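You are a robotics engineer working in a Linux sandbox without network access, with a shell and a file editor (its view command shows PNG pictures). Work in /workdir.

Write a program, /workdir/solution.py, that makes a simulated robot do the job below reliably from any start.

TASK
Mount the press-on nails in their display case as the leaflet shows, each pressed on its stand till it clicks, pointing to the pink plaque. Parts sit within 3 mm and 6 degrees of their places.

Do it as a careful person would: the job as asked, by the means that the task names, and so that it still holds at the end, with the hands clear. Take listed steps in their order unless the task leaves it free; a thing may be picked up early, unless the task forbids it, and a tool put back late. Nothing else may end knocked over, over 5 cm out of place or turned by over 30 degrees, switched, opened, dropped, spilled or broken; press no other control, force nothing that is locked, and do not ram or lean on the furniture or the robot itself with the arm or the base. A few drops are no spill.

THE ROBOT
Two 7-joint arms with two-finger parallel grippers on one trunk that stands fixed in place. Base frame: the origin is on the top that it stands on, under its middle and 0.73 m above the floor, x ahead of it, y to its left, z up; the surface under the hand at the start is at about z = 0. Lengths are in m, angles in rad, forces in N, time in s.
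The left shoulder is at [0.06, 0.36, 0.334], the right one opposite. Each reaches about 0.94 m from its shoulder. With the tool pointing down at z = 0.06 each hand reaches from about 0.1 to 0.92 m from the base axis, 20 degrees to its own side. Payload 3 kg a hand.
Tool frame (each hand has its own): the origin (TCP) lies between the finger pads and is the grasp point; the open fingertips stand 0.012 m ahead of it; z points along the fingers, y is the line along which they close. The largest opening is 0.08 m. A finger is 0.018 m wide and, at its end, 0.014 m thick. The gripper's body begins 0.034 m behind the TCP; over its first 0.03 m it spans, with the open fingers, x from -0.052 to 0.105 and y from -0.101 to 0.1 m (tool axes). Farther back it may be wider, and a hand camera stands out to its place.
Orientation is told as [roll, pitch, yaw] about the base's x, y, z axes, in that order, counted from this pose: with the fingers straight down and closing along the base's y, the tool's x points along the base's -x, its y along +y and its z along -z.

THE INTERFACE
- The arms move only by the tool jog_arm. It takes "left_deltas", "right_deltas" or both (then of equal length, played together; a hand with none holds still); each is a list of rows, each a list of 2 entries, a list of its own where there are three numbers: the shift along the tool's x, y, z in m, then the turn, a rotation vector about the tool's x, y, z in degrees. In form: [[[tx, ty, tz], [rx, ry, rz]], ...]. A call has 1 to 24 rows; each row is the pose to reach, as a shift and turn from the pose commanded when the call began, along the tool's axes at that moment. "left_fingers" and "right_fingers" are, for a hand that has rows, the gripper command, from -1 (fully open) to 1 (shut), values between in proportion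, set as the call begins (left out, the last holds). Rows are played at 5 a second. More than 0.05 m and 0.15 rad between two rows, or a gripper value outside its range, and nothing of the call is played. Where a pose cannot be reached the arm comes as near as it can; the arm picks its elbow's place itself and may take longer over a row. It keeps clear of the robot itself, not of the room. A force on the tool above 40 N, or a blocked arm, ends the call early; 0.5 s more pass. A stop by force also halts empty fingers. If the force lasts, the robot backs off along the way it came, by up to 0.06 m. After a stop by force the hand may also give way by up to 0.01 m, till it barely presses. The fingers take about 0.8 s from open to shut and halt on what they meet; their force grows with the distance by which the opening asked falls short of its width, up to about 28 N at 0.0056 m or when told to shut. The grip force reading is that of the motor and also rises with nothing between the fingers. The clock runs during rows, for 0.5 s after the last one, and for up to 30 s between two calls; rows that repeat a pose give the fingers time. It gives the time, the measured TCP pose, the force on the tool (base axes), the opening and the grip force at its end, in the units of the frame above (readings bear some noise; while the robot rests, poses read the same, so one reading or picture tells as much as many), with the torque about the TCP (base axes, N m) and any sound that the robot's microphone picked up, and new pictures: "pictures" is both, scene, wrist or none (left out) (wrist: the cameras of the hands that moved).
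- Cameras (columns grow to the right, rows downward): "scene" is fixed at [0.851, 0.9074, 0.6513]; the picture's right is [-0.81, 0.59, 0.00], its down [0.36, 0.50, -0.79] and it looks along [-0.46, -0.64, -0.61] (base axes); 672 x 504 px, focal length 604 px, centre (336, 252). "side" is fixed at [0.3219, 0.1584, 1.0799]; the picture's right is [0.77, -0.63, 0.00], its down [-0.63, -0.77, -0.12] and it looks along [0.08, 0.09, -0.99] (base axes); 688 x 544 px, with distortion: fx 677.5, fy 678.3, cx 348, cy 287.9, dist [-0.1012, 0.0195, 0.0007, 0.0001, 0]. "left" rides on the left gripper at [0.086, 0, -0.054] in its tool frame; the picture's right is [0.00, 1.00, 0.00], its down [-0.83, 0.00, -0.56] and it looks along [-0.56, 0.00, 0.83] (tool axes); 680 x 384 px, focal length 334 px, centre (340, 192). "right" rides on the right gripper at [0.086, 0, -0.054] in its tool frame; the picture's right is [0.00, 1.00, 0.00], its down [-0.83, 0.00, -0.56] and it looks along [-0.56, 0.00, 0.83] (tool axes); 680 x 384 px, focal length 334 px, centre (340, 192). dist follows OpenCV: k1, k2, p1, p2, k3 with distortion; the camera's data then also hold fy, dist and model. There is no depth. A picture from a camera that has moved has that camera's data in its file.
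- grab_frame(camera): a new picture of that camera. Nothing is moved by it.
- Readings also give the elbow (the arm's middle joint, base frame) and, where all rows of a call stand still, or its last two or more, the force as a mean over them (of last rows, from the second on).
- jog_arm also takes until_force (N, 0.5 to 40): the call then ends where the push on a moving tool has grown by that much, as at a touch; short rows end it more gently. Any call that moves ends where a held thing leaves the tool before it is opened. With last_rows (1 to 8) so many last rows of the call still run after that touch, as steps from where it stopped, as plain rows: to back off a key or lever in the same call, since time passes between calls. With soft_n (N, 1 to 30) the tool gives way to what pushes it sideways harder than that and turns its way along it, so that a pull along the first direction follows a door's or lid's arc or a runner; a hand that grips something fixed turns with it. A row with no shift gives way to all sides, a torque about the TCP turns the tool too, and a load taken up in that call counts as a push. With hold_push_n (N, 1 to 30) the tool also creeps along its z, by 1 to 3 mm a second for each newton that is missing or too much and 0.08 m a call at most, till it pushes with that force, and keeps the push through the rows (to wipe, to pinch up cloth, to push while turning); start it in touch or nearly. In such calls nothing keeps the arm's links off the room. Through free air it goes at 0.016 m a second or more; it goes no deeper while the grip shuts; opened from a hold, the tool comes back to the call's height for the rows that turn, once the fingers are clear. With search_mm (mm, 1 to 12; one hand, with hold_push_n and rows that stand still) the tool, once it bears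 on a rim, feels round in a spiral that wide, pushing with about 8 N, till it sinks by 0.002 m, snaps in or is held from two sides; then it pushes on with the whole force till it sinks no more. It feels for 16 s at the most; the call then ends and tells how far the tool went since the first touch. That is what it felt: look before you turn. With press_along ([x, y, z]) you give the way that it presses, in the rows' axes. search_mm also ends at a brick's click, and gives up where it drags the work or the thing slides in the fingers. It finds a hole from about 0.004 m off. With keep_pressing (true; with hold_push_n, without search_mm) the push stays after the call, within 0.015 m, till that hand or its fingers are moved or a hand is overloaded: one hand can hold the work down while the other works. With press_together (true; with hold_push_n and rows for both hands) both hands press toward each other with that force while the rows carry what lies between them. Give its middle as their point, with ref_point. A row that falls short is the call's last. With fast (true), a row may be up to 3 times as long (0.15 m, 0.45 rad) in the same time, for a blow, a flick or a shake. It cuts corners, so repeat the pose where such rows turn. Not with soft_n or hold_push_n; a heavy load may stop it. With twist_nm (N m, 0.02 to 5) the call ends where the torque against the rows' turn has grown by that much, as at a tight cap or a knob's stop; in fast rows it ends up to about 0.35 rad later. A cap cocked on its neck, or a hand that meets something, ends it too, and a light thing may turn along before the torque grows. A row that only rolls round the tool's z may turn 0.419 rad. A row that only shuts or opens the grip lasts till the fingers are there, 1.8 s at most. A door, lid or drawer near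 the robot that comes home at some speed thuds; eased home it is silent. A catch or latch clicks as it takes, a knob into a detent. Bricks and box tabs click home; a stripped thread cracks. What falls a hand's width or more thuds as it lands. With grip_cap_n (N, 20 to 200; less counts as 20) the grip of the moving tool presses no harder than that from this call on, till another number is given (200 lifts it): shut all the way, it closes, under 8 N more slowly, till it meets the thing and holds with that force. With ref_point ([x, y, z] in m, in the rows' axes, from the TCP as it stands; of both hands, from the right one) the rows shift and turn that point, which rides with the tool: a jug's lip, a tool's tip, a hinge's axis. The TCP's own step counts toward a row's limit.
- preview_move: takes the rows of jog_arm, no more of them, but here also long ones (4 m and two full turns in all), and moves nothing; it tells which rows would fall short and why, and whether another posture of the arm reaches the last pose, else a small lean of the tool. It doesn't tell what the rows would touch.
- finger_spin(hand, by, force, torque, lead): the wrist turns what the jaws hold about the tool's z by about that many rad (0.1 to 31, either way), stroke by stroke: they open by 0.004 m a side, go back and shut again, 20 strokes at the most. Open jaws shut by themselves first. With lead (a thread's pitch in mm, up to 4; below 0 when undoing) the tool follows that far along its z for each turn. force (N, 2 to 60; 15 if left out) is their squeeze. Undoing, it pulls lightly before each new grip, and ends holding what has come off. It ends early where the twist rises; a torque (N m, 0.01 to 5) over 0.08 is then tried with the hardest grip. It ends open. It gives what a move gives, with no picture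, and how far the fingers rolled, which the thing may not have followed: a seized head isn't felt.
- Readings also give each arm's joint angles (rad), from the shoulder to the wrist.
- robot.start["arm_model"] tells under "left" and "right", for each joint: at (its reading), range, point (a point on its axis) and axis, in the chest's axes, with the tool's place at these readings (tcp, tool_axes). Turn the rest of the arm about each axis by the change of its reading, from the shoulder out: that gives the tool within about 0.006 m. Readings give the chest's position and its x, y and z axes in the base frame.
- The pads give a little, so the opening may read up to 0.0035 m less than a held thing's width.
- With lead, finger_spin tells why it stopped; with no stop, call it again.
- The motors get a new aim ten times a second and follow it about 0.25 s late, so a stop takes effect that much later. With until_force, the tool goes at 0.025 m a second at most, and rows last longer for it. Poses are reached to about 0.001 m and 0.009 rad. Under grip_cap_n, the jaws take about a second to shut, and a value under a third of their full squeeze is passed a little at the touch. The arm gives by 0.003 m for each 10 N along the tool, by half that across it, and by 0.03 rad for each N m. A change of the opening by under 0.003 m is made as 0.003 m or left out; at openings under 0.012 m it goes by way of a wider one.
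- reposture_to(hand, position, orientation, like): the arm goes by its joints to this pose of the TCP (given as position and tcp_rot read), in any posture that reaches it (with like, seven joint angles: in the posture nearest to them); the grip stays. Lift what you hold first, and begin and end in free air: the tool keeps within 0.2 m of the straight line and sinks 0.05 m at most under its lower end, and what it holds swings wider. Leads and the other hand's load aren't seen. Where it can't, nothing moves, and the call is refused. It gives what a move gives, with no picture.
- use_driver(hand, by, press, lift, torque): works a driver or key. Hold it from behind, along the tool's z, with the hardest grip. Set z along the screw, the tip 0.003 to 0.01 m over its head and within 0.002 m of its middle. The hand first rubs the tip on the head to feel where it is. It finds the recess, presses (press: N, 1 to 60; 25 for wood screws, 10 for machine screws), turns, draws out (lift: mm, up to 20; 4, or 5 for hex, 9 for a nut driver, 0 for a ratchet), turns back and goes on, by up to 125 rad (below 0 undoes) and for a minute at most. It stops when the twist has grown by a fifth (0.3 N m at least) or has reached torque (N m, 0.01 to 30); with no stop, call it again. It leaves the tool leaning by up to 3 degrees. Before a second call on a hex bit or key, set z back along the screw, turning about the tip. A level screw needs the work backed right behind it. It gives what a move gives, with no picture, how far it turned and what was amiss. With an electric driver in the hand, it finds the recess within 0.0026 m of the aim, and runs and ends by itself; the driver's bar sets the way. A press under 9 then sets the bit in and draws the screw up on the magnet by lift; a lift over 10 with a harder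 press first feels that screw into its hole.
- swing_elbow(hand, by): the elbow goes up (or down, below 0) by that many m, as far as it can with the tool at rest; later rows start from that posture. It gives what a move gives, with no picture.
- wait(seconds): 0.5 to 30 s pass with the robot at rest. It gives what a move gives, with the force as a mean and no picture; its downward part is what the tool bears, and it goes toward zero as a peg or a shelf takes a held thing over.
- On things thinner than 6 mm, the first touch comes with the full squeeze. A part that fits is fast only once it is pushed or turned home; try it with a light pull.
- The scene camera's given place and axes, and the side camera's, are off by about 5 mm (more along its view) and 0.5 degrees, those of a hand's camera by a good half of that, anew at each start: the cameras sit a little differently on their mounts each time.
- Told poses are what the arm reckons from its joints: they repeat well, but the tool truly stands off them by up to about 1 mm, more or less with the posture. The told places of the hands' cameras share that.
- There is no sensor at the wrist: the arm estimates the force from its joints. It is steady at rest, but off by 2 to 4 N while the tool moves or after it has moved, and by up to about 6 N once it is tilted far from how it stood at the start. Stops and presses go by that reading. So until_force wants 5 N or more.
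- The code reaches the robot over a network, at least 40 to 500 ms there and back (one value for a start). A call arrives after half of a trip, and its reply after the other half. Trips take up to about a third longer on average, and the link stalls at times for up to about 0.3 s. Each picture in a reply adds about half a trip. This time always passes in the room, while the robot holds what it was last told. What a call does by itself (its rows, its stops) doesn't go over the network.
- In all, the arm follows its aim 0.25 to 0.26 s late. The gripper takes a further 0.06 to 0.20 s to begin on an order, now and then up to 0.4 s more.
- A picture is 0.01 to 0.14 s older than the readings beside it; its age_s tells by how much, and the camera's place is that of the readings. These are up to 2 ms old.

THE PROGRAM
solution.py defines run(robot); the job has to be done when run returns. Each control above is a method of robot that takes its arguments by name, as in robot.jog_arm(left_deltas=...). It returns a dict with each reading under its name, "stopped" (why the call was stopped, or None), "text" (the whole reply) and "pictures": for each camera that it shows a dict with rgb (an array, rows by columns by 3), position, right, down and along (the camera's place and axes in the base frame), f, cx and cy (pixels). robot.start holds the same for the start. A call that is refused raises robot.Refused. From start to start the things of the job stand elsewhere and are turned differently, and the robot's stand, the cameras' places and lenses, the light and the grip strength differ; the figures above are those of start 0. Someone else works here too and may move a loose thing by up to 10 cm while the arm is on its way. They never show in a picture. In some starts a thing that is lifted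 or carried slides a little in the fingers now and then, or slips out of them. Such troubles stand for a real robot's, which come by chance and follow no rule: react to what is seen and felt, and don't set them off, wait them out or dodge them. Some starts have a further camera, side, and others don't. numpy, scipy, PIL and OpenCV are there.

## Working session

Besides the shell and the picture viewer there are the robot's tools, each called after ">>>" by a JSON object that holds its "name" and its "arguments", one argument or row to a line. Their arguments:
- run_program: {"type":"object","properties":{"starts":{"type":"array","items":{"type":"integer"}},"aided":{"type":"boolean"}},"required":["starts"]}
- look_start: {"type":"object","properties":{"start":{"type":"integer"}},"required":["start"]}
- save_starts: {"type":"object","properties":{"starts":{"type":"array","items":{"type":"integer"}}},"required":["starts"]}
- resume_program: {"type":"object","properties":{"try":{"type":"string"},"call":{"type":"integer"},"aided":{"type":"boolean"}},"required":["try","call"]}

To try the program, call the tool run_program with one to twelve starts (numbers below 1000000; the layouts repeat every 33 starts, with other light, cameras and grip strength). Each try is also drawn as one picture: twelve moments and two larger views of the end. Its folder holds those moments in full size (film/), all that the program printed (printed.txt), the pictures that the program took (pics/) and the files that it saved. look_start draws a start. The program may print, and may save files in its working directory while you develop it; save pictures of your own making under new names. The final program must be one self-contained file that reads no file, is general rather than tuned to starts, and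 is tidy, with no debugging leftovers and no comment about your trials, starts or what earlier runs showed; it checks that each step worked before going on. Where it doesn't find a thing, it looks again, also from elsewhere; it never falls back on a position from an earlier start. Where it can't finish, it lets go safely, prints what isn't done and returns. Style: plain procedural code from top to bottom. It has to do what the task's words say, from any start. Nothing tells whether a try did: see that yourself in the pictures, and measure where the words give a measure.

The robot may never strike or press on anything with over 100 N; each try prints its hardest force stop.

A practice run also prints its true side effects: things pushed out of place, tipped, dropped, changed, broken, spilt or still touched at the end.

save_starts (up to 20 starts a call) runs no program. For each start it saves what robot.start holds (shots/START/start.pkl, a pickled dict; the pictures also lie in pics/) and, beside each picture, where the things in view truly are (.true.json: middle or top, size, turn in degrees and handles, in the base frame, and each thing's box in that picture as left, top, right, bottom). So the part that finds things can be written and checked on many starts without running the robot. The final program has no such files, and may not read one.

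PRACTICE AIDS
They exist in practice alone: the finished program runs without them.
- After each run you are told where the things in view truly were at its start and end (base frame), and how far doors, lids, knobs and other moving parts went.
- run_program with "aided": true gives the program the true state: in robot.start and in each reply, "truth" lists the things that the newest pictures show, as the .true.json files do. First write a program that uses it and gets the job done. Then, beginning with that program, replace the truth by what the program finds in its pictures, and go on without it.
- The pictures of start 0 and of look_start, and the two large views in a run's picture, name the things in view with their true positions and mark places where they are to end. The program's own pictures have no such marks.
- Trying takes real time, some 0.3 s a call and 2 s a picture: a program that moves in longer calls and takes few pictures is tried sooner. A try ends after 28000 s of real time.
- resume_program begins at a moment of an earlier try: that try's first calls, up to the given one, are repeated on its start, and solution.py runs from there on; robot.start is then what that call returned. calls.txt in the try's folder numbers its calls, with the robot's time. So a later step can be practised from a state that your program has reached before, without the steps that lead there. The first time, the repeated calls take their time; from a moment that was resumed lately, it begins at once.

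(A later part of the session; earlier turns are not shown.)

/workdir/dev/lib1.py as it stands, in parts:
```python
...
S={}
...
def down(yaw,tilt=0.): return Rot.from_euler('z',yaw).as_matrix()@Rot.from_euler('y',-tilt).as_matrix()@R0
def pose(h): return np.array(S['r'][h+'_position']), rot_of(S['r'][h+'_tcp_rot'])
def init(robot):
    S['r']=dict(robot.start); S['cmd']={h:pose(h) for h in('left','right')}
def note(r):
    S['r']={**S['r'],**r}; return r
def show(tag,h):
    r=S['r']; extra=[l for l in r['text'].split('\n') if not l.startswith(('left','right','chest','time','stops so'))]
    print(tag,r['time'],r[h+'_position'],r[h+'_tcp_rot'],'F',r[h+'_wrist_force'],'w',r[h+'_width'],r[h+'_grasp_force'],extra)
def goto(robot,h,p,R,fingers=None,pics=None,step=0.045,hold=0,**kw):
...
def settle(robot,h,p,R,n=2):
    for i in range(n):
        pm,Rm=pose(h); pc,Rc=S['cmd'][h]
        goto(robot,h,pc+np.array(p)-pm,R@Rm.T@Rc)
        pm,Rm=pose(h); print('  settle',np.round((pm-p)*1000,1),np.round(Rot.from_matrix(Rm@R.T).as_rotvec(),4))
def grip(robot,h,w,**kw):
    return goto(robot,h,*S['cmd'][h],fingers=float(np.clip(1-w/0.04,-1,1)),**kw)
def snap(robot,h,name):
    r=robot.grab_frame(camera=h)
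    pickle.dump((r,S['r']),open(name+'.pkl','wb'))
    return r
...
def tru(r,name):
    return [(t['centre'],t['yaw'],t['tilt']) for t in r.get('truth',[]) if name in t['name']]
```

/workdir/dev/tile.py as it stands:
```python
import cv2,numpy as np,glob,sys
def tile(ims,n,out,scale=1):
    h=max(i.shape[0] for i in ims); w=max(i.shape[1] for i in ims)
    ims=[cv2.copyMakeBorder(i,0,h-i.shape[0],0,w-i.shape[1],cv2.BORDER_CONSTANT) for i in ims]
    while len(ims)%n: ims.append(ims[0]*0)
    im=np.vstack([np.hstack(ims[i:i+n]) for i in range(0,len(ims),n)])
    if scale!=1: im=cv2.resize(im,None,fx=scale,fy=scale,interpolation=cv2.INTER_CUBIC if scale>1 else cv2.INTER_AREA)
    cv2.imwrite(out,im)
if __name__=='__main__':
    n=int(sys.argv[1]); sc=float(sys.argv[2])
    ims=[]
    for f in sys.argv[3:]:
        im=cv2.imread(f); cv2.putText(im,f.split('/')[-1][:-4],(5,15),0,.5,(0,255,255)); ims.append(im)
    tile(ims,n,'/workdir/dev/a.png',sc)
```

```bash
cd /workdir; head -20 runs/006_start10/printed.txt | cut -c1-330; python3 dev/tile.py 3 1 $(ls runs/006_start10/pics/*_left.png | tail -n +2)
```

```text
over 4.4 [0.5379, 0.453, 0.0996] [-0.003, 0.007, -0.909] F [2.1, -1.4, -0.1] w 0.0319 0.1 []
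down 5.3 [0.538, 0.4528, 0.0264] [-0.002, 0.005, -0.906] F [1.3, -2.6, 0.3] w 0.0319 0.0 []
  settle [0.  0.6 0.1] [-0.0037 -0.0067  0.0016]
  settle [ 0.4 -0.3 -0.3] [ 0.0016  0.0012 -0.0034]
grip 8.1 [0.5383, 0.4524, 0.0256] [0.0, 0.0, -0.911] F [-0.1, 0.6, -0.5] w 0.011 40.6 []
lift 9.3 [0.5369, 0.453, 0.1206] [0.0, 0.002, -0.911] F [1.1, -2.9, -0.3] w 0.011 39.9 []
[([0.38, 0.43, 0.023], -101.0, 0), ([0.422, 0.347, 0.023], 30.0, 0), ([0.537, 0.453, 0.118], 38.0, 0), ([0.589, 0.326, 0.023], -153.0, 0), ([0.484, 0.084, 0.023], -94.0, 0)]
overhole 12.2 [0.3918, 0.2708, 0.0528] [0.0, 0.0, -0.911] F [0.7, -1.5, -2.1] w 0.011 39.7 []
  settle [-0.3  0.8 -0.1] [0.     0.     0.0056]
  settle [ 0.3 -0.4 -0.3] [ 0.      0.     -0.0034]
[([0.38, 0.43, 0.023], -101.0, 0), ([0.422, 0.347, 0.023], 30.0, 0), ([0.393, 0.271, 0.05], 38.0, 0), ([0.589, 0.326, 0.023], -153.0, 0), ([0.484, 0.084, 0.023], -94.0, 0)]
in 15.2 [0.3921, 0.271, 0.0467] [0.0, 0.0, -0.911] F [0.7, -0.2, -1.3] w 0.011 40.0 ["stopped in row 3 (left hand): the force on the tool changed by as much as was asked; the commanded pose now lies on the row's line, as far along as the tool got"]
[([0.38, 0.43, 0.023], -101.0, 0), ([0.422, 0.347, 0.023], 30.0, 0), ([0.393, 0.271, 0.044], 38.0, 1), ([0.589, 0.326, 0.023], -153.0, 0), ([0.484, 0.084, 0.023], -94.0, 0)]
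open 16.2 [0.3921, 0.2711, 0.0466] [0.0, 0.0, -0.911] F [0.9, 0.2, -1.7] w 0.024 0.2 []
up 17.3 [0.3912, 0.2715, 0.1195] [0.0, 0.0, -0.911] F [1.4, -1.5, -0.1] w 0.024 0.1 []
[([0.38, 0.43, 0.023], -101.0, 0), ([0.422, 0.347, 0.023], 30.0, 0), ([0.399, 0.278, 0.039], 39.0, 23), ([0.589, 0.326, 0.023], -153.0, 0), ([0.484, 0.084, 0.023], -94.0, 0)]
over 18.4 [0.4216, 0.3473, 0.1001] [-0.003, 0.0, -0.911] F [-0.6, -0.2, -0.6] w 0.0319 0.1 []
down 19.3 [0.4212, 0.3474, 0.0261] [0.0, 0.0, -0.909] F [0.2, -1.2, -1.1] w 0.0319 0.2 []
  settle [ 0.5 -0.2  0.2] [0.     0.     0.0066]
  settle [ 0.4 -0.2  0.2] [ 0.      0.     -0.0014]
```

View /workdir/dev/a.png

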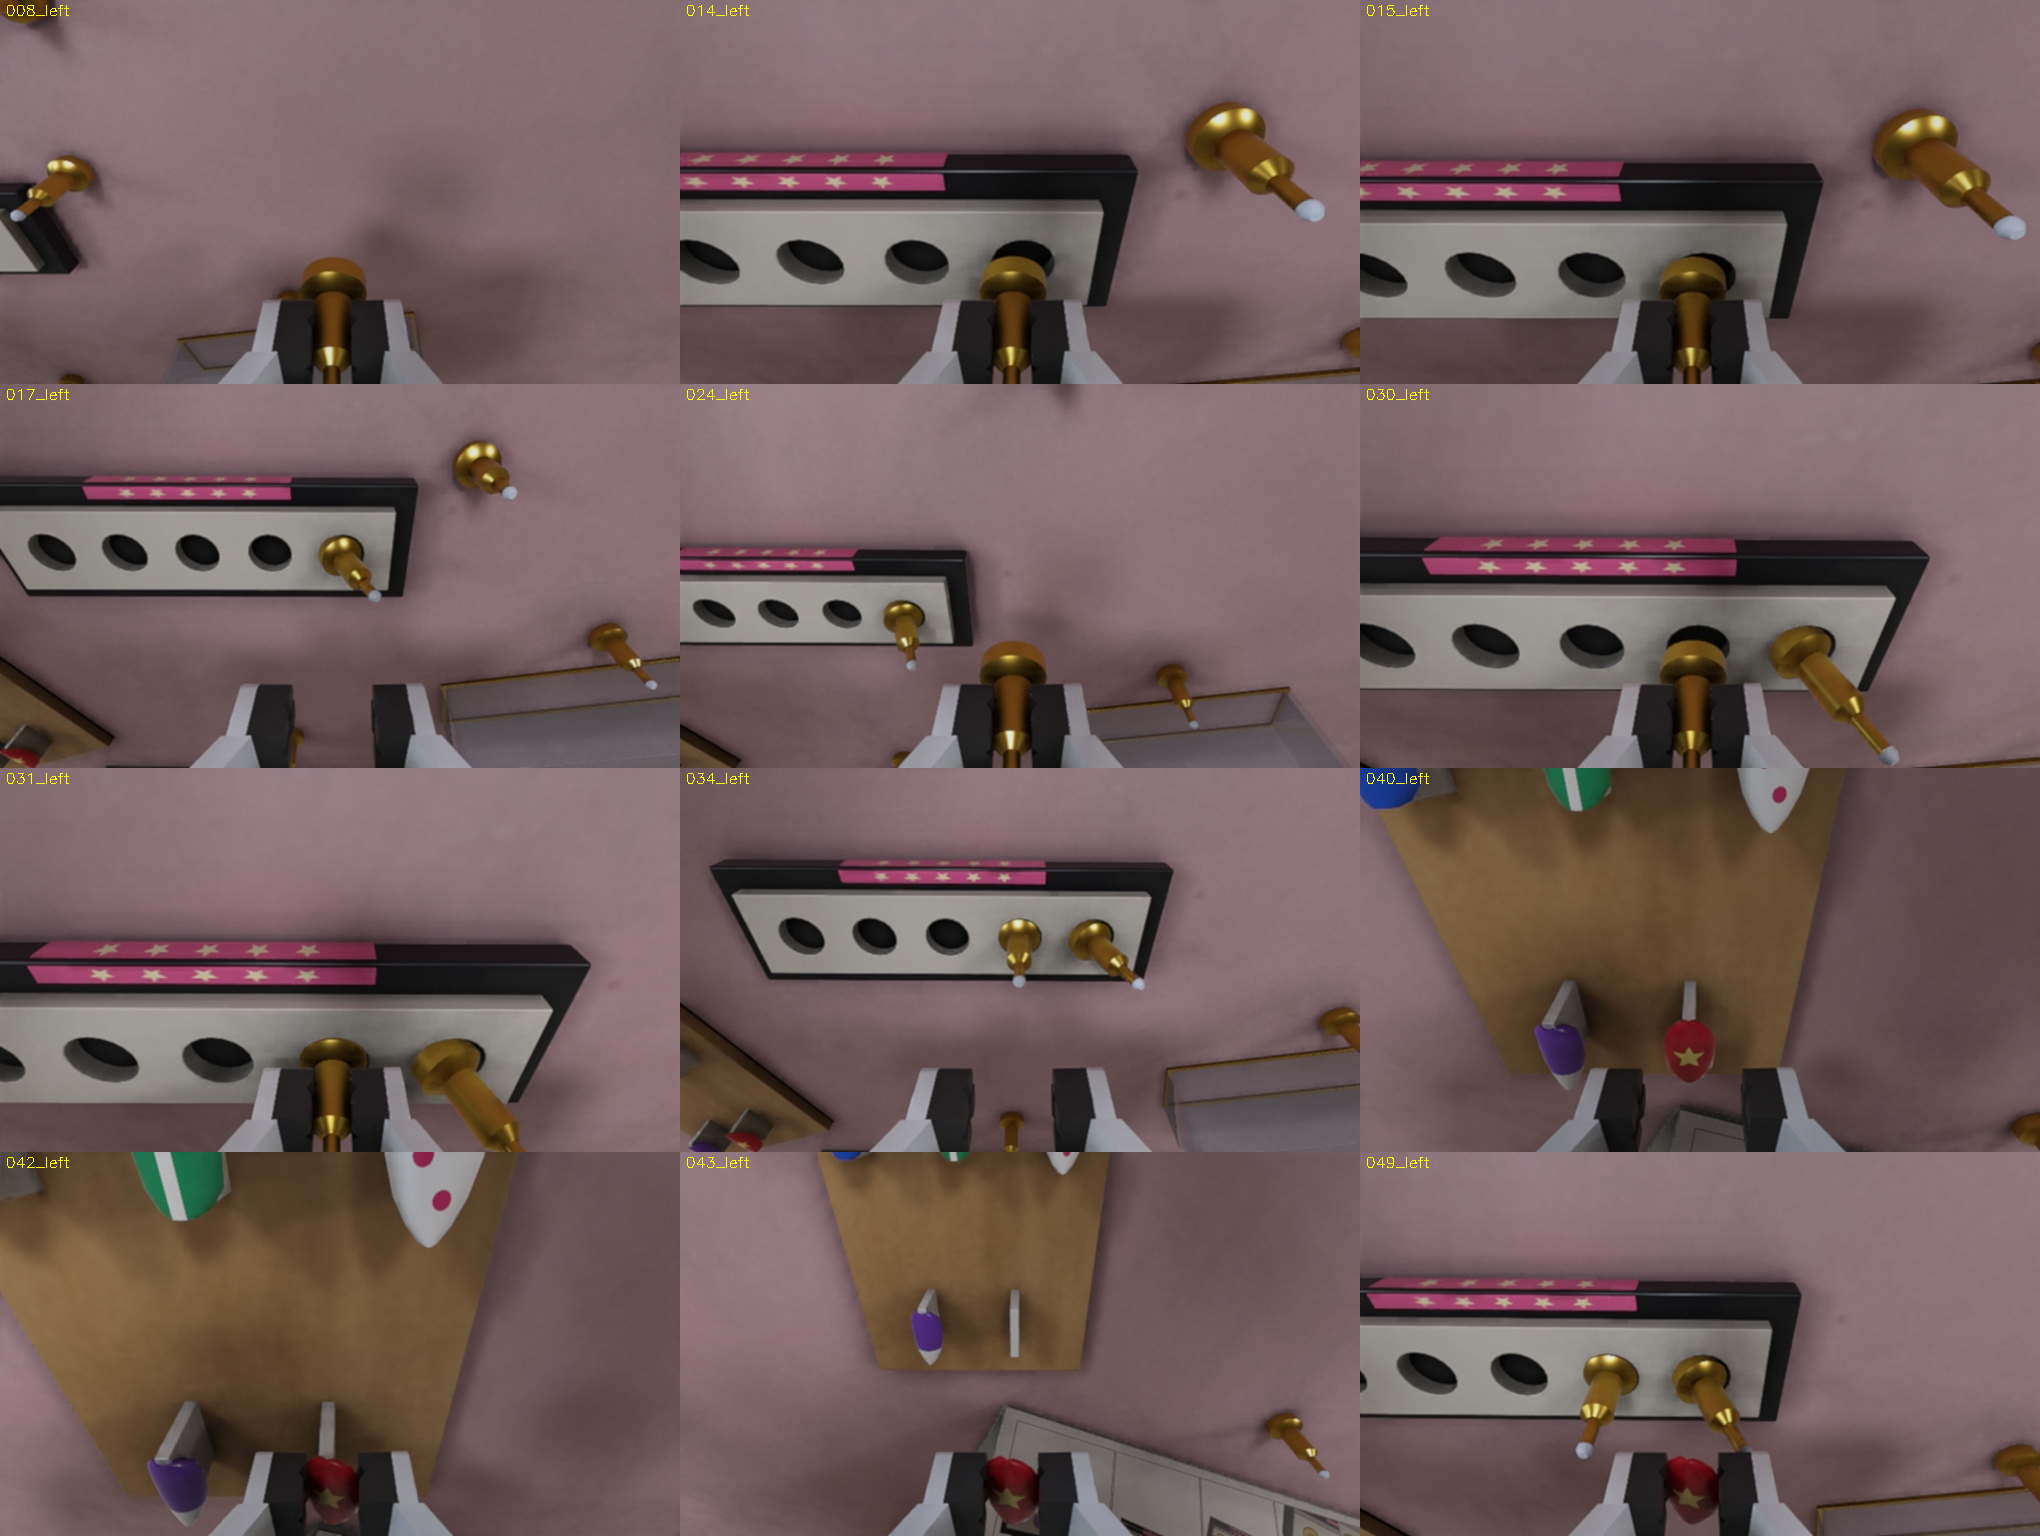

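```bash
cd /workdir; cat dev/lib1.py > solution.py; cat >> solution.py <<'E'
def run(robot):
    init(robot)
    h='left'
    H=np.array([0.364,0.250]); R=down(np.radians(-53.5))
    goto(robot,h,[*H,0.085],R)
    goto(robot,h,[*H,0.075],R); settle(robot,h,[*H,0.075],R,1)
    r=snap(robot,h,'overstand'); print(tru(r,'red'),tru(r,'stand')[1])
    for i in range(9):
        pc,Rc=S['cmd'][h]
        goto(robot,h,pc-[0,0,0.004 if i==0 else 0.002],Rc,step=0.004,pics='wrist' if i%2==0 else None); show('press',h); print(tru(S['r'],'red'))
        if 'click' in S['r']['text']: break
    grip(robot,h,0.024,pics='wrist'); show('open',h); print(tru(S['r'],'red'))
    goto(robot,h,[*H,0.1],R,pics='wrist'); show('up',h); print(tru(S['r'],'red'),tru(S['r'],'stand')[1])
E
```

```text
(no output)
```

>>> {"name": "resume_program", "arguments": {
  "try": "runs/006_start10",
  "call": 42,
  "aided": true
}}

```text
start 10: the program ran to its end; ended at 59 s after 15 calls; force stops 1, the hardest at 62 N; side effects: none; picture: runs/007_start10/film.png
truly, at the start (base frame, m): nail display base middle [0.335, 0.227, 0.011], turned -142.0 degrees; nail stand middle [0.38, 0.43, 0.023], turned -101.0 degrees; nail stand middle [0.422, 0.347, 0.023], turned 30.0 degrees; nail stand middle [0.538, 0.453, 0.023], turned 38.0 degrees; nail stand middle [0.589, 0.326, 0.023], turned -153.0 degrees; nail stand middle [0.484, 0.084, 0.023], turned -94.0 degrees; clear cover middle [0.63, 0.277, 0.034], turned -132.0 degrees; red nail tip middle [0.301, -0.035, 0.03], turned -120.0 degrees; blue nail tip middle [0.192, -0.043, 0.03], turned -120.0 degrees; white nail tip middle [0.236, 0.024, 0.03], turned 60.0 degrees; purple nail tip middle [0.282, -0.075, 0.03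], turned 60.0 degrees; green nail tip middle [0.212, -0.009, 0.031], turned -120.0 degrees; leaflet middle [0.591, -0.036, 0.133], turned -144.0 degrees
truly, at the end (base frame, m): nail display base middle [0.335, 0.227, 0.011], turned -143.0 degrees; nail stand middle [0.38, 0.43, 0.023], turned -101.0 degrees; nail stand middle [0.365, 0.25, 0.037], turned 26.0 degrees; nail stand middle [0.399, 0.276, 0.039], turned 40.0 degrees; nail stand middle [0.589, 0.326, 0.023], turned -153.0 degrees; nail stand middle [0.484, 0.084, 0.023], turned -94.0 degrees; clear cover middle [0.63, 0.277, 0.034], turned -132.0 degrees; red nail tip middle [0.33, 0.21, 0.024], turned -39.0 degrees; blue nail tip middle [0.192, -0.043, 0.03], turned -120.0 degrees; white nail tip middle [0.236, 0.024, 0.03], turned 60.0 degrees; purple nail tip middle [0.282, -0.075, 0.03], turned 60.0 degrees; green nail tip middle [0.212, -0.009, 0.031], turned -120.0 degrees; nail drying block middle [0.257, -0.035, 0.016], turned -120.0 degrees; leaflet middle [0.591, -0.036, 0.133], turned -144.0 degrees
  settle [-0.3  0.1  0.1] [ 0.0052  0.0014 -0.0013]
[([0.364, 0.251, 0.071], -143.0, 16)] ([0.364, 0.25, 0.037], 30.0, 0)
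press 49.7 [0.3639, 0.2501, 0.0709] [-0.001, -0.003, -0.936] F [1.7, -1.2, -0.9] w 0.0152 40.5 []
[([0.364, 0.25, 0.067], -143.0, 16)]
press 50.6 [0.3636, 0.25, 0.0687] [-0.001, -0.003, -0.936] F [2.3, -1.0, 0.2] w 0.0152 40.4 []
[([0.364, 0.251, 0.064], -143.0, 16)]
press 51.4 [0.364, 0.2501, 0.0668] [-0.001, -0.003, -0.936] F [0.8, 0.1, -0.6] w 0.0152 40.4 []
[([0.364, 0.25, 0.063], -143.0, 16)]
press 52.2 [0.3643, 0.25, 0.0653] [-0.001, -0.003, -0.936] F [0.3, -1.0, 4.2] w 0.0152 39.4 []
[([0.364, 0.25, 0.061], -143.0, 16)]
press 53.1 [0.3648, 0.2498, 0.0639] [-0.001, -0.003, -0.936] F [-0.1, -0.8, 5.8] w 0.0152 39.8 []
[([0.365, 0.25, 0.06], -142.0, 16)]
press 53.9 [0.3651, 0.2499, 0.0635] [-0.002, -0.005, -0.934] F [-2.1, 0.2, 15.2] w 0.0152 40.4 []
[([0.365, 0.25, 0.059], -142.0, 16)]
press 54.7 [0.3657, 0.2504, 0.0631] [0.0, -0.007, -0.934] F [-2.9, 0.3, 20.3] w 0.0152 39.7 []
[([0.366, 0.251, 0.059], -142.0, 16)]
press 55.5 [0.3656, 0.2498, 0.0624] [0.0, -0.009, -0.936] F [-3.5, 0.3, 30.4] w 0.015 40.1 []
[([0.366, 0.25, 0.059], -142.0, 19)]
press 56.5 [0.3654, 0.2493, 0.06] [-0.002, -0.004, -0.934] F [0.8, -0.9, -1.4] w 0.0064 40.2 ['stopped in row 1 (left hand): the force on the tool passed its limit at 62 N (the readings are from after the stop); the commanded pose is now the measured one']
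[([0.368, 0.252, 0.065], -141.0, 37)]
open 57.6 [0.3654, 0.2493, 0.06] [-0.002, -0.004, -0.935] F [1.0, -1.1, -1.1] w 0.0244 0.1 []
[([0.33, 0.21, 0.024], -39.0, 171)]
up 58.5 [0.3628, 0.2498, 0.0997] [-0.002, -0.003, -0.934] F [0.8, 0.1, -1.3] w 0.0244 0.0 []
[([0.33, 0.21, 0.024], -39.0, 180)] ([0.365, 0.25, 0.037], 26.0, 0)
```

```bash
cd /workdir; ls runs/007_start10/pics/; python3 - <<'E'
import cv2,sys,glob
sys.path.insert(0,'dev')
from tile import tile
f=['runs/006_start10/pics/040_left.png','runs/006_start10/pics/042_left.png','runs/006_start10/pics/008_left.png']+sorted(glob.glob('runs/007_start10/pics/*_left.png'))[-6:]
ims=[cv2.imread(x)[224:384,240:440] for x in f]
ims=[cv2.convertScaleAbs(i,alpha=1.6) for i in ims]
tile(ims,3,'dev/a.png',3.2)
E
```

```text
050_left.json
050_left.png
055_left.json
055_left.png
056_left.json
056_left.png
058_left.json
058_left.png
061_left.json
061_left.png
063_left.json
063_left.png
065_left.json
065_left.png
066_left.json
066_left.png
068_left.json
068_left.png
```

View /workdir/dev/a.png

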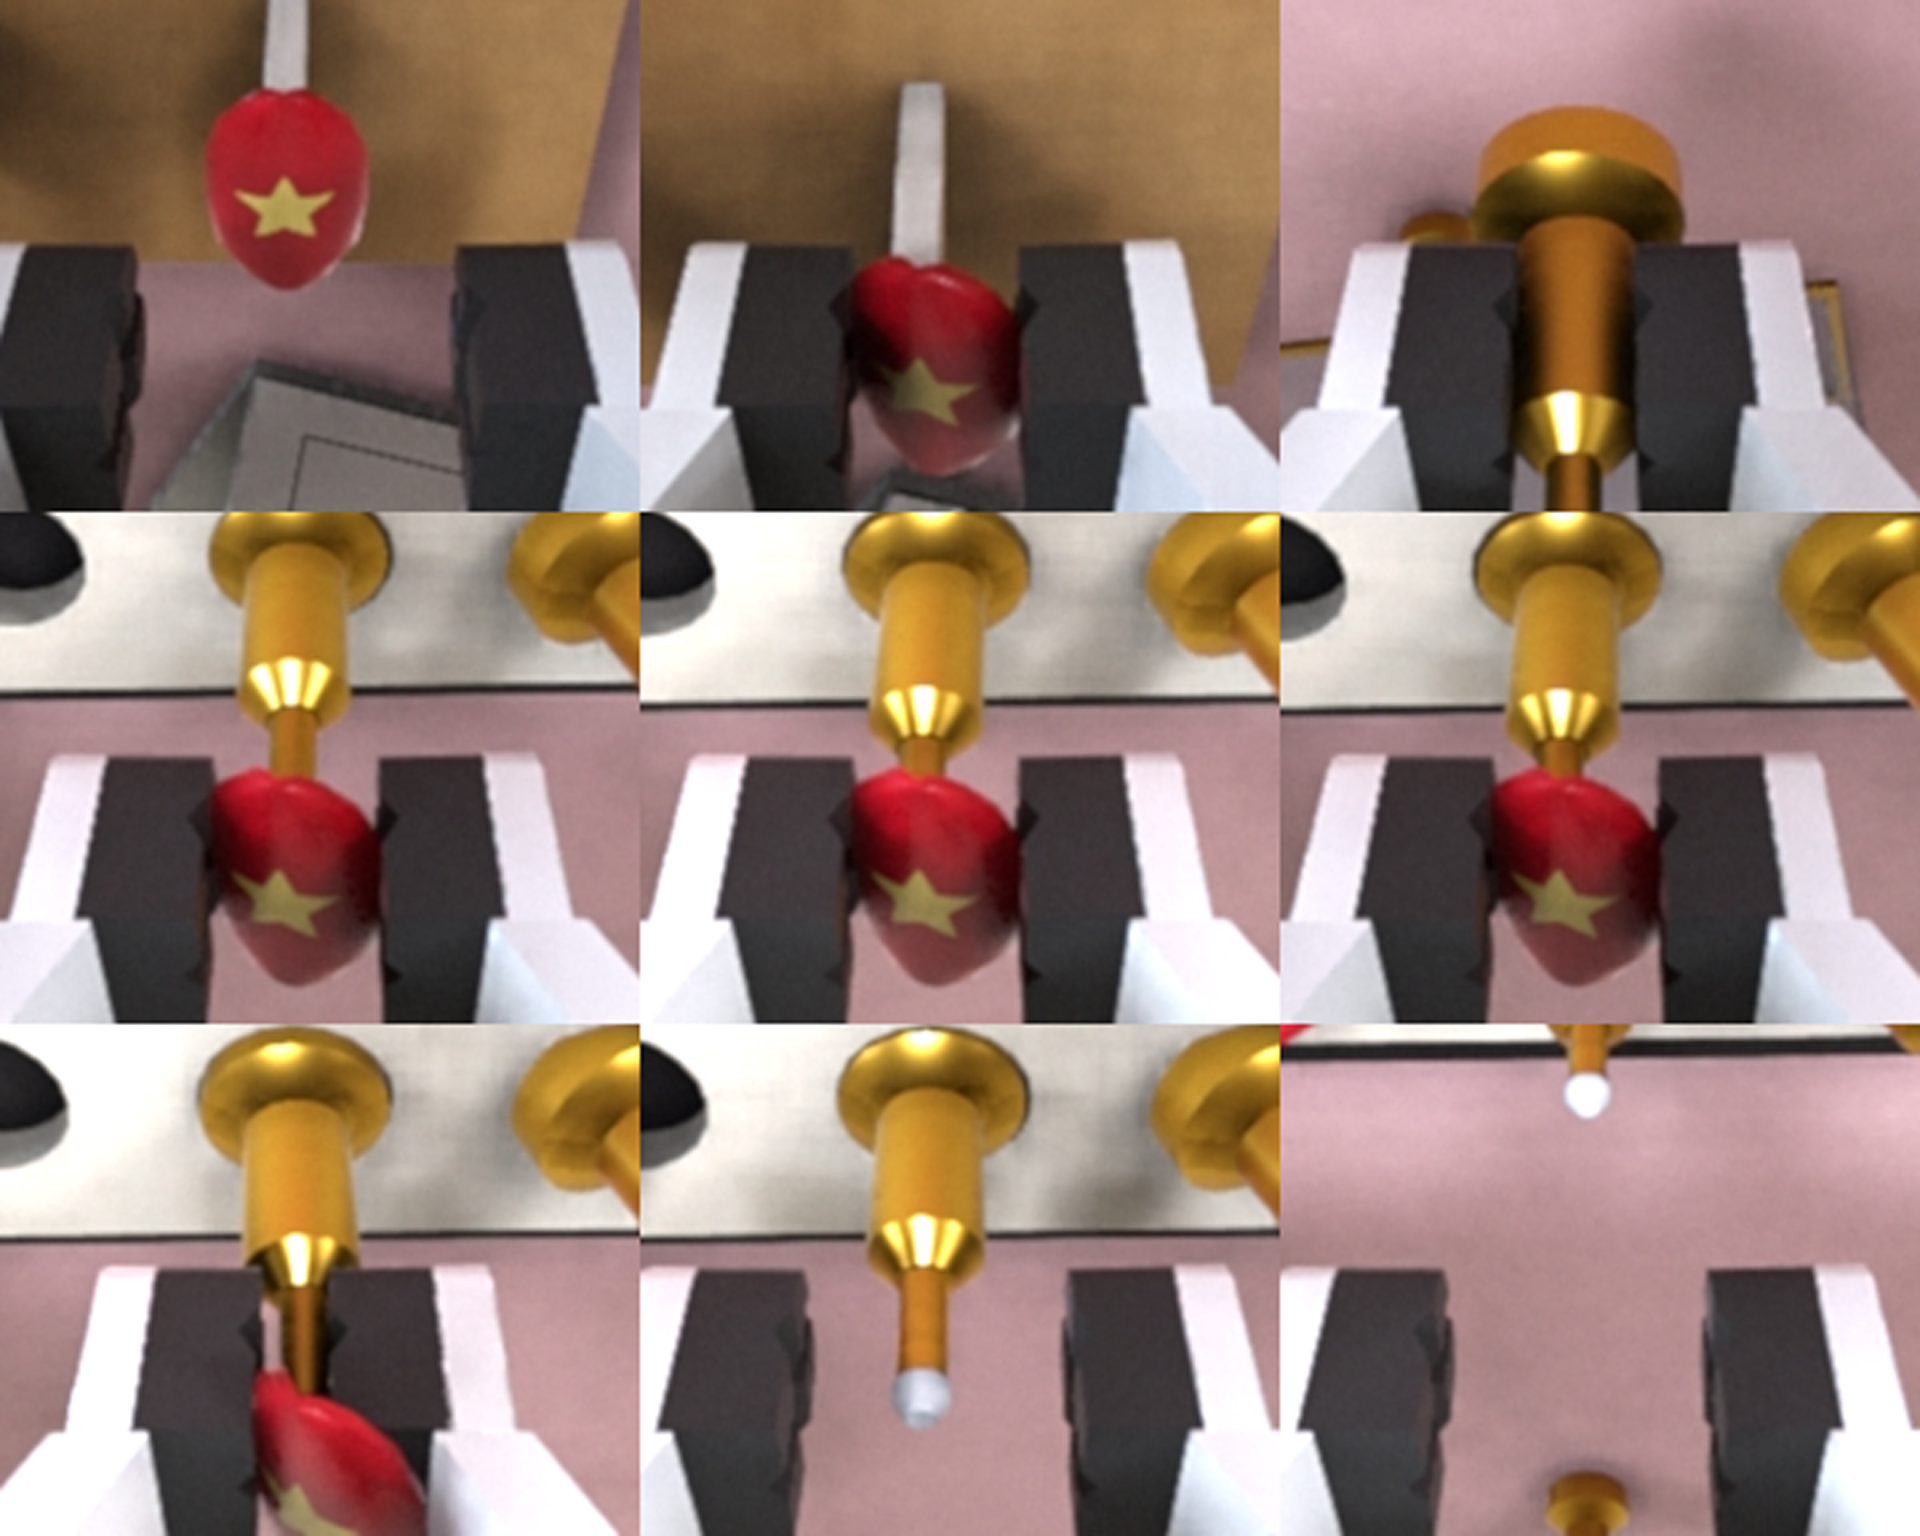

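```bash
cd /workdir; sed -n 26,42p runs/006_start10/calls.txt | tr '\n' ';'; cat dev/lib1.py > solution.py; cat >> solution.py <<'E'
def run(robot):
    init(robot)
    h='left'
    n=np.array([0.301,-0.035,0.036]); Rn=down(np.radians(-30))
    goto(robot,h,n+[0,0,0.03],Rn,fingers=1-0.028/0.04)
    goto(robot,h,n,Rn)
    y=Rn[:,1]
    for off in (0,-0.5,-1,-1.5,-2,-1,0.5,1,1.5,-0.7):
        p=n+y*off*1e-3
        goto(robot,h,p,Rn); a=(pose(h)[0]-n)@y*1e3
        r=snap(robot,h,'o%g'%off); t0=tru(r,'red')
        grip(robot,h,0,pics='wrist'); b=(pose(h)[0]-n)@y*1e3
        print(off,'%.2f %.2f'%(a,b),t0,tru(S['r'],'red'),S['r'][h+'_width'],S['r'][h+'_wrist_force'])
        grip(robot,h,0.028)
E
```

```text
26 27.4 s grab_frame;27 29.2 s jog_arm;28 30.3 s jog_arm;29 31.4 s jog_arm;30 33.5 s jog_arm;31 35.2 s jog_arm;32 36.8 s jog_arm;33 37.5 s jog_arm;34 37.6 s grab_frame;35 38.6 s jog_arm;36 39.8 s jog_arm;37 41.0 s jog_arm;38 43.3 s jog_arm;39 44.2 s jog_arm;40 45.0 s jog_arm;41 45.8 s jog_arm;42 45.8 s grab_frame;
```

>>> {"name": "resume_program", "arguments": {
  "try": "runs/006_start10",
  "call": 34,
  "aided": true
}}

```text
start 10: the program ran to its end; ended at 81 s after 42 calls; force stops 0; side effects: none; picture: runs/008_start10/film.png
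truly, at the start (base frame, m): nail display base middle [0.335, 0.227, 0.011], turned -142.0 degrees; nail stand middle [0.38, 0.43, 0.023], turned -101.0 degrees; nail stand middle [0.422, 0.347, 0.023], turned 30.0 degrees; nail stand middle [0.538, 0.453, 0.023], turned 38.0 degrees; nail stand middle [0.589, 0.326, 0.023], turned -153.0 degrees; nail stand middle [0.484, 0.084, 0.023], turned -94.0 degrees; clear cover middle [0.63, 0.277, 0.034], turned -132.0 degrees; red nail tip middle [0.301, -0.035, 0.03], turned -120.0 degrees; blue nail tip middle [0.192, -0.043, 0.03], turned -120.0 degrees; white nail tip middle [0.236, 0.024, 0.03], turned 60.0 degrees; purple nail tip middle [0.282, -0.075, 0.03], turned 60.0 degrees; green nail tip middle [0.212, -0.009, 0.031], turned -120.0 degrees; leaflet middle [0.591, -0.036, 0.133], turned -144.0 degrees
truly, at the end (base frame, m): nail display base middle [0.335, 0.227, 0.011], turned -143.0 degrees; nail stand middle [0.38, 0.43, 0.023], turned -101.0 degrees; nail stand middle [0.364, 0.25, 0.037], turned 30.0 degrees; nail stand middle [0.4, 0.276, 0.039], turned 40.0 degrees; nail stand middle [0.589, 0.326, 0.023], turned -153.0 degrees; nail stand middle [0.484, 0.084, 0.023], turned -94.0 degrees; clear cover middle [0.63, 0.277, 0.034], turned -132.0 degrees; red nail tip middle [0.292, -0.047, 0.013], turned 55.0 degrees; blue nail tip middle [0.193, -0.044, 0.03], turned -119.0 degrees; white nail tip middle [0.235, 0.024, 0.03], turned 60.0 degrees; purple nail tip middle [0.285, -0.072, 0.027], turned 43.0 degrees; green nail tip middle [0.213, -0.009, 0.03], turned -119.0 degrees; nail drying block middle [0.257, -0.035, 0.016], turned -120.0 degrees; leaflet middle [0.591, -0.036, 0.133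], turned -144.0 degrees; nail polish bottle middle [0.265, -0.47, 0.037], turned -149.0 degrees
0 0.12 0.12 [([0.301, -0.035, 0.03], -120.0, 0)] [([0.301, -0.035, 0.032], -119.0, 14)] 0.015 [1.2, -0.9, -0.5]
-0.5 0.12 -0.77 [([0.301, -0.036, 0.03], -120.0, 9)] [([0.301, -0.035, 0.03], -120.0, 9)] 0.0152 [0.6, -1.9, -0.2]
-1 -0.77 -0.77 [([0.301, -0.035, 0.03], -121.0, 11)] [([0.301, -0.035, 0.03], -120.0, 11)] 0.0152 [1.4, -1.1, -0.6]
-1.5 -2.17 -1.49 [([0.301, -0.035, 0.03], -120.0, 12)] [([0.3, -0.036, 0.03], -122.0, 11)] 0.0152 [0.7, -0.1, 1.0]
-2 -1.49 -2.11 [([0.3, -0.036, 0.03], -122.0, 13)] [([0.3, -0.036, 0.03], -121.0, 11)] 0.0154 [0.9, 0.3, -0.5]
-1 -1.30 -1.39 [([0.3, -0.036, 0.029], -122.0, 46)] [([0.3, -0.036, 0.03], -122.0, 75)] 0.0077 [1.3, -0.3, 0.9]
0.5 0.52 0.52 [([0.299, -0.036, 0.026], -137.0, 81)] [([0.3, -0.034, 0.027], -129.0, 77)] 0.0077 [1.4, -1.6, 0.3]
1 0.38 0.12 [([0.3, -0.035, 0.027], -139.0, 79)] [([0.3, -0.034, 0.028], -125.0, 75)] 0.0077 [2.8, -0.5, 2.4]
1.5 1.44 1.40 [([0.3, -0.034, 0.027], -135.0, 79)] [([0.3, -0.033, 0.027], -129.0, 77)] 0.0079 [0.9, -1.4, 1.7]
-0.7 -0.60 -0.55 [([0.294, -0.043, 0.013], 56.0, 180)] [([0.292, -0.047, 0.013], 56.0, 180)] 0.0035 [-0.9, 1.2, 2.7]
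```

```bash
cd /workdir; cat dev/lib1.py > solution.py; cat >> solution.py <<'E'
def run(robot):
    init(robot)
    h='left'
    H=np.array([0.3645,0.250]); 
    goto(robot,h,[*H,0.085],down(np.radians(-53.5)))
    for th in (3,6,9,12,15):
        R=down(np.radians(-53.5))@Rot.from_euler('x',th,degrees=True).as_matrix()
        p=np.array([*H,0.066])-R@np.array([0,0,0.0042])
        goto(robot,h,p,R); settle(robot,h,p,R,1)
        print(th,tru(S['r'],'red'))
        pc,Rc=S['cmd'][h]
        goto(robot,h,pc-[0,0,0.016],Rc,step=0.001,until_force=18); show('press',h); print(tru(S['r'],'red'))
        if 'click' in S['r']['text']: break
    grip(robot,h,0.024,pics='wrist'); show('open',h); print(tru(S['r'],'red'))
    goto(robot,h,[*H,0.1],R,pics='wrist'); show('up',h); print(tru(S['r'],'red'),tru(S['r'],'stand')[1])
E
```

```text
(no output)
```

>>> {"name": "resume_program", "arguments": {
  "try": "runs/006_start10",
  "call": 42,
  "aided": true
}}

```text
start 10: the program ran to its end; ended at 72 s after 18 calls; force stops 0; side effects: nail red is still touched; picture: runs/009_start10/film.png
truly, at the start (base frame, m): nail display base middle [0.335, 0.227, 0.011], turned -142.0 degrees; nail stand middle [0.38, 0.43, 0.023], turned -101.0 degrees; nail stand middle [0.422, 0.347, 0.023], turned 30.0 degrees; nail stand middle [0.538, 0.453, 0.023], turned 38.0 degrees; nail stand middle [0.589, 0.326, 0.023], turned -153.0 degrees; nail stand middle [0.484, 0.084, 0.023], turned -94.0 degrees; clear cover middle [0.63, 0.277, 0.034], turned -132.0 degrees; red nail tip middle [0.301, -0.035, 0.03], turned -120.0 degrees; blue nail tip middle [0.192, -0.043, 0.03], turned -120.0 degrees; white nail tip middle [0.236, 0.024, 0.03], turned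 60.0 degrees; purple nail tip middle [0.282, -0.075, 0.03], turned 60.0 degrees; green nail tip middle [0.212, -0.009, 0.031], turned -120.0 degrees; leaflet middle [0.591, -0.036, 0.133], turned -144.0 degrees
truly, at the end (base frame, m): nail display base middle [0.335, 0.227, 0.011], turned -143.0 degrees; nail stand middle [0.38, 0.43, 0.023], turned -101.0 degrees; nail stand middle [0.365, 0.251, 0.037], turned 27.0 degrees; nail stand middle [0.399, 0.276, 0.039], turned 40.0 degrees; nail stand middle [0.589, 0.326, 0.023], turned -153.0 degrees; nail stand middle [0.484, 0.084, 0.023], turned -94.0 degrees; clear cover middle [0.63, 0.277, 0.034], turned -132.0 degrees; red nail tip middle [0.37, 0.253, 0.093], turned -145.0 degrees; blue nail tip middle [0.192, -0.043, 0.03], turned -120.0 degrees; white nail tip middle [0.236, 0.024, 0.03], turned 60.0 degrees; purple nail tip middle [0.282, -0.075, 0.03], turned 60.0 degrees; green nail tip middle [0.212, -0.009, 0.031], turned -120.0 degrees; nail drying block middle [0.257, -0.035, 0.016], turned -120.0 degrees; leaflet middle [0.591, -0.036, 0.133], turned -144.0 degrees
  settle [-0.1  0.2  0.3] [ 0.0018  0.0009 -0.0012]
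3 [([0.364, 0.251, 0.066], -143.0, 13)]
press 51.4 [0.3654, 0.25, 0.0648] [-0.054, 0.002, -0.936] F [0.5, 0.4, 4.9] w 0.015 39.9 ["stopped in row 12 (left hand): the force on the tool changed by as much as was asked; the commanded pose now lies on the row's line, as far along as the tool got"]
[([0.365, 0.25, 0.06], -142.0, 16)]
  settle [0.1 0.2 0.7] [ 0.0021  0.0056 -0.0012]
6 [([0.365, 0.251, 0.066], -142.0, 13)]
press 56.2 [0.3656, 0.2501, 0.0646] [-0.11, 0.003, -0.935] F [-1.3, -0.1, 4.2] w 0.0147 40.0 ["stopped in row 13 (left hand): the force on the tool changed by as much as was asked; the commanded pose now lies on the row's line, as far along as the tool got"]
[([0.365, 0.25, 0.06], -142.0, 14)]
  settle [0.5 0.5 0.9] [-0.0045  0.0028  0.0047]
9 [([0.365, 0.251, 0.066], -142.0, 11)]
press 61.2 [0.3668, 0.2507, 0.0643] [-0.16, 0.0, -0.925] F [0.2, 0.6, 4.0] w 0.0145 40.3 ["stopped in row 14 (left hand): the force on the tool changed by as much as was asked; the commanded pose now lies on the row's line, as far along as the tool got"]
[([0.366, 0.25, 0.06], -142.0, 14)]
  settle [-0.9 -0.6  0.4] [ 0.0048 -0.0032  0.0017]
12 [([0.364, 0.249, 0.066], -142.0, 12)]
press 66.4 [0.3657, 0.2502, 0.0641] [-0.206, 0.0, -0.932] F [0.8, 0.0, 2.2] w 0.0139 39.7 ["stopped in row 15 (left hand): the force on the tool changed by as much as was asked; the commanded pose now lies on the row's line, as far along as the tool got"]
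[([0.365, 0.25, 0.06], -142.0, 14)]
  settle [-0.6  0.5 -0.3] [-0.0017 -0.001  -0.0002]
15 [([0.365, 0.251, 0.064], -145.0, 46)]
press 70.1 [0.3654, 0.251, 0.0681] [-0.264, -0.002, -0.934] F [-0.5, -1.3, 0.1] w 0.0064 40.4 ["stopped in row 8 (left hand): the force on the tool changed by as much as was asked; the commanded pose now lies on the row's line, as far along as the tool got"]
[([0.365, 0.251, 0.062], -145.0, 45)]
open 71.1 [0.3646, 0.2508, 0.0679] [-0.264, -0.002, -0.934] F [0.2, 0.5, -1.8] w 0.0242 0.0 []
[([0.371, 0.256, 0.06], -145.0, 40)]
up 72.0 [0.3634, 0.2491, 0.1] [-0.262, -0.002, -0.934] F [-0.5, -1.4, -2.0] w 0.0242 0.0 []
[([0.37, 0.253, 0.093], -145.0, 39)] ([0.365, 0.251, 0.037], 27.0, 0)
```

```bash
cd /workdir; cat dev/lib1.py > solution.py; cat >> solution.py <<'E'
def run(robot):
    init(robot)
    h='left'
    n=np.array([0.301,-0.035,0.036]); Rn=down(np.radians(-120))
    goto(robot,h,n+[0,0,0.04],Rn,fingers=1-0.04/0.04)
    goto(robot,h,n+[0,0,0.02],Rn,pics='wrist')
    goto(robot,h,n,Rn,pics='wrist'); show('down',h)
    grip(robot,h,0,pics='wrist'); show('grip',h); print(tru(S['r'],'red'))
    goto(robot,h,n+[0,0,0.08],Rn,pics='wrist'); show('lift',h); print(tru(S['r'],'red'))
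    H=np.array([0.3645,0.250]); R=down(np.radians(-143))
    goto(robot,h,[*H,0.11],R)
    p=np.array([*H,0.072])
    goto(robot,h,p,R); settle(robot,h,p,R,1)
    r=snap(robot,h,'over'); print(tru(r,'red'),tru(r,'stand')[1])
    for i in range(8):
        pc,Rc=S['cmd'][h]
        goto(robot,h,pc-[0,0,0.005 if i==0 else 0.0015],Rc,step=0.004); show('press',h); print(tru(S['r'],'red'))
        if 'click' in S['r']['text'] or S['r'][h+'_wrist_force'][2]>28: break
    snap(robot,h,'pressed')
    grip(robot,h,0.04,pics='wrist'); show('open',h); print(tru(S['r'],'red'))
    goto(robot,h,[*H,0.1],R,pics='wrist'); show('up',h); print(tru(S['r'],'red'),tru(S['r'],'stand')[1])
E
```

```text
(no output)
```

>>> {"name": "resume_program", "arguments": {
  "try": "runs/006_start10",
  "call": 34,
  "aided": true
}}

```text
start 10: the program ran to its end; ended at 53 s after 14 calls; force stops 2, the hardest at 70 N; side effects: nail rack is still touched; picture: runs/010_start10/film.png
truly, at the start (base frame, m): nail display base middle [0.335, 0.227, 0.011], turned -142.0 degrees; nail stand middle [0.38, 0.43, 0.023], turned -101.0 degrees; nail stand middle [0.422, 0.347, 0.023], turned 30.0 degrees; nail stand middle [0.538, 0.453, 0.023], turned 38.0 degrees; nail stand middle [0.589, 0.326, 0.023], turned -153.0 degrees; nail stand middle [0.484, 0.084, 0.023], turned -94.0 degrees; clear cover middle [0.63, 0.277, 0.034], turned -132.0 degrees; red nail tip middle [0.301, -0.035, 0.03], turned -120.0 degrees; blue nail tip middle [0.192, -0.043, 0.03], turned -120.0 degrees; white nail tip middle [0.236, 0.024, 0.03], turned 60.0 degrees; purple nail tip middle [0.282, -0.075, 0.03], turned 60.0 degrees; green nail tip middle [0.212, -0.009, 0.031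], turned -120.0 degrees; leaflet middle [0.591, -0.036, 0.133], turned -144.0 degrees
truly, at the end (base frame, m): nail display base middle [0.335, 0.227, 0.011], turned -143.0 degrees; nail stand middle [0.38, 0.43, 0.023], turned -101.0 degrees; nail stand middle [0.364, 0.25, 0.037], turned 30.0 degrees; nail stand middle [0.399, 0.276, 0.039], turned 40.0 degrees; nail stand middle [0.589, 0.326, 0.023], turned -153.0 degrees; nail stand middle [0.484, 0.084, 0.023], turned -94.0 degrees; clear cover middle [0.63, 0.277, 0.034], turned -132.0 degrees; red nail tip middle [0.318, 0.248, 0.055], turned -127.0 degrees; blue nail tip middle [0.274, 0.302, 0.026], turned 47.0 degrees; white nail tip middle [0.307, 0.317, 0.037], turned 37.0 degrees; purple nail tip middle [0.303, 0.221, 0.057], turned -77.0 degrees; green nail tip middle [0.296, 0.309, 0.052], turned -169.0 degrees; nail drying block middle [0.324, 0.267, 0.058], turned -143.0 degrees; leaflet middle [0.591, -0.036, 0.133], turned -144.0 degrees
down 42.4 [0.3013, -0.035, 0.036] [0.003, 0.005, -2.091] F [1.6, -1.0, -0.9] w 0.04 0.1 []
grip 43.5 [0.3013, -0.0349, 0.0359] [0.003, 0.005, -2.091] F [-0.6, -2.6, -0.5] w 0.0277 40.2 []
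[([0.301, -0.035, 0.03], -120.0, 0)]
lift 44.5 [0.3006, -0.0352, 0.1167] [0.006, 0.007, -2.091] F [1.0, -1.2, -1.2] w 0.0277 40.1 []
[([0.301, -0.036, 0.111], -120.0, 0)]
  settle [ 1.6 -2.4 21.4] [-0.0002  0.0036 -0.0022]
[([0.365, 0.247, 0.09], -144.0, 2)] ([0.364, 0.25, 0.037], 30.0, 0)
press 50.0 [0.3692, 0.2465, 0.0942] [-0.004, -0.005, -2.496] F [-2.2, -1.2, 24.4] w 0.0277 40.5 []
[([0.368, 0.246, 0.091], -144.0, 2)]
press 50.8 [0.3695, 0.2462, 0.0942] [-0.004, -0.005, -2.496] F [-3.6, -2.0, 33.4] w 0.0277 39.7 []
[([0.368, 0.246, 0.091], -144.0, 2)]
open 52.5 [0.3691, 0.2461, 0.0937] [-0.002, -0.003, -2.496] F [0.0, -0.8, -0.3] w 0.0396 0.0 []
[([0.332, 0.234, 0.061], -134.0, 19)]
up 53.3 [0.3655, 0.2496, 0.1012] [0.0, -0.003, -2.498] F [0.0, -0.2, -1.2] w 0.0396 0.0 []
[([0.324, 0.245, 0.058], -132.0, 27)] ([0.364, 0.25, 0.037], 30.0, 0)
```

```bash
cd /workdir
cat dev/lib1.py > solution.py; cat >> solution.py <<'E'
def run(robot):
    init(robot)
    h='left'
    n=np.array([0.301,-0.035,0.06]); Rn=down(np.radians(-30))
    e=lambda p: np.round(Rn.T@(pose(h)[0]-p)*1e3,1).tolist()
    rng=np.random.default_rng(0)
    goto(robot,h,n,Rn)
    for k in range(12):
        p=n+Rn@np.array([0,rng.uniform(-1.5e-3,1.5e-3),0])
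        out=[]
        if k%3==0: goto(robot,h,p,Rn)
        elif k%3==1: goto(robot,h,p,Rn,hold=8)
        else:
            goto(robot,h,p+[0,0,0.012],Rn); goto(robot,h,p,Rn,step=0.002)
        out.append(e(p))
        for i in range(2): note(robot.wait(seconds=1)); out.append(e(p))
        for i in range(3): goto(robot,h,p,Rn); out.append(e(p))
        print(k%3,out)
E
```

```text
(no output)
```

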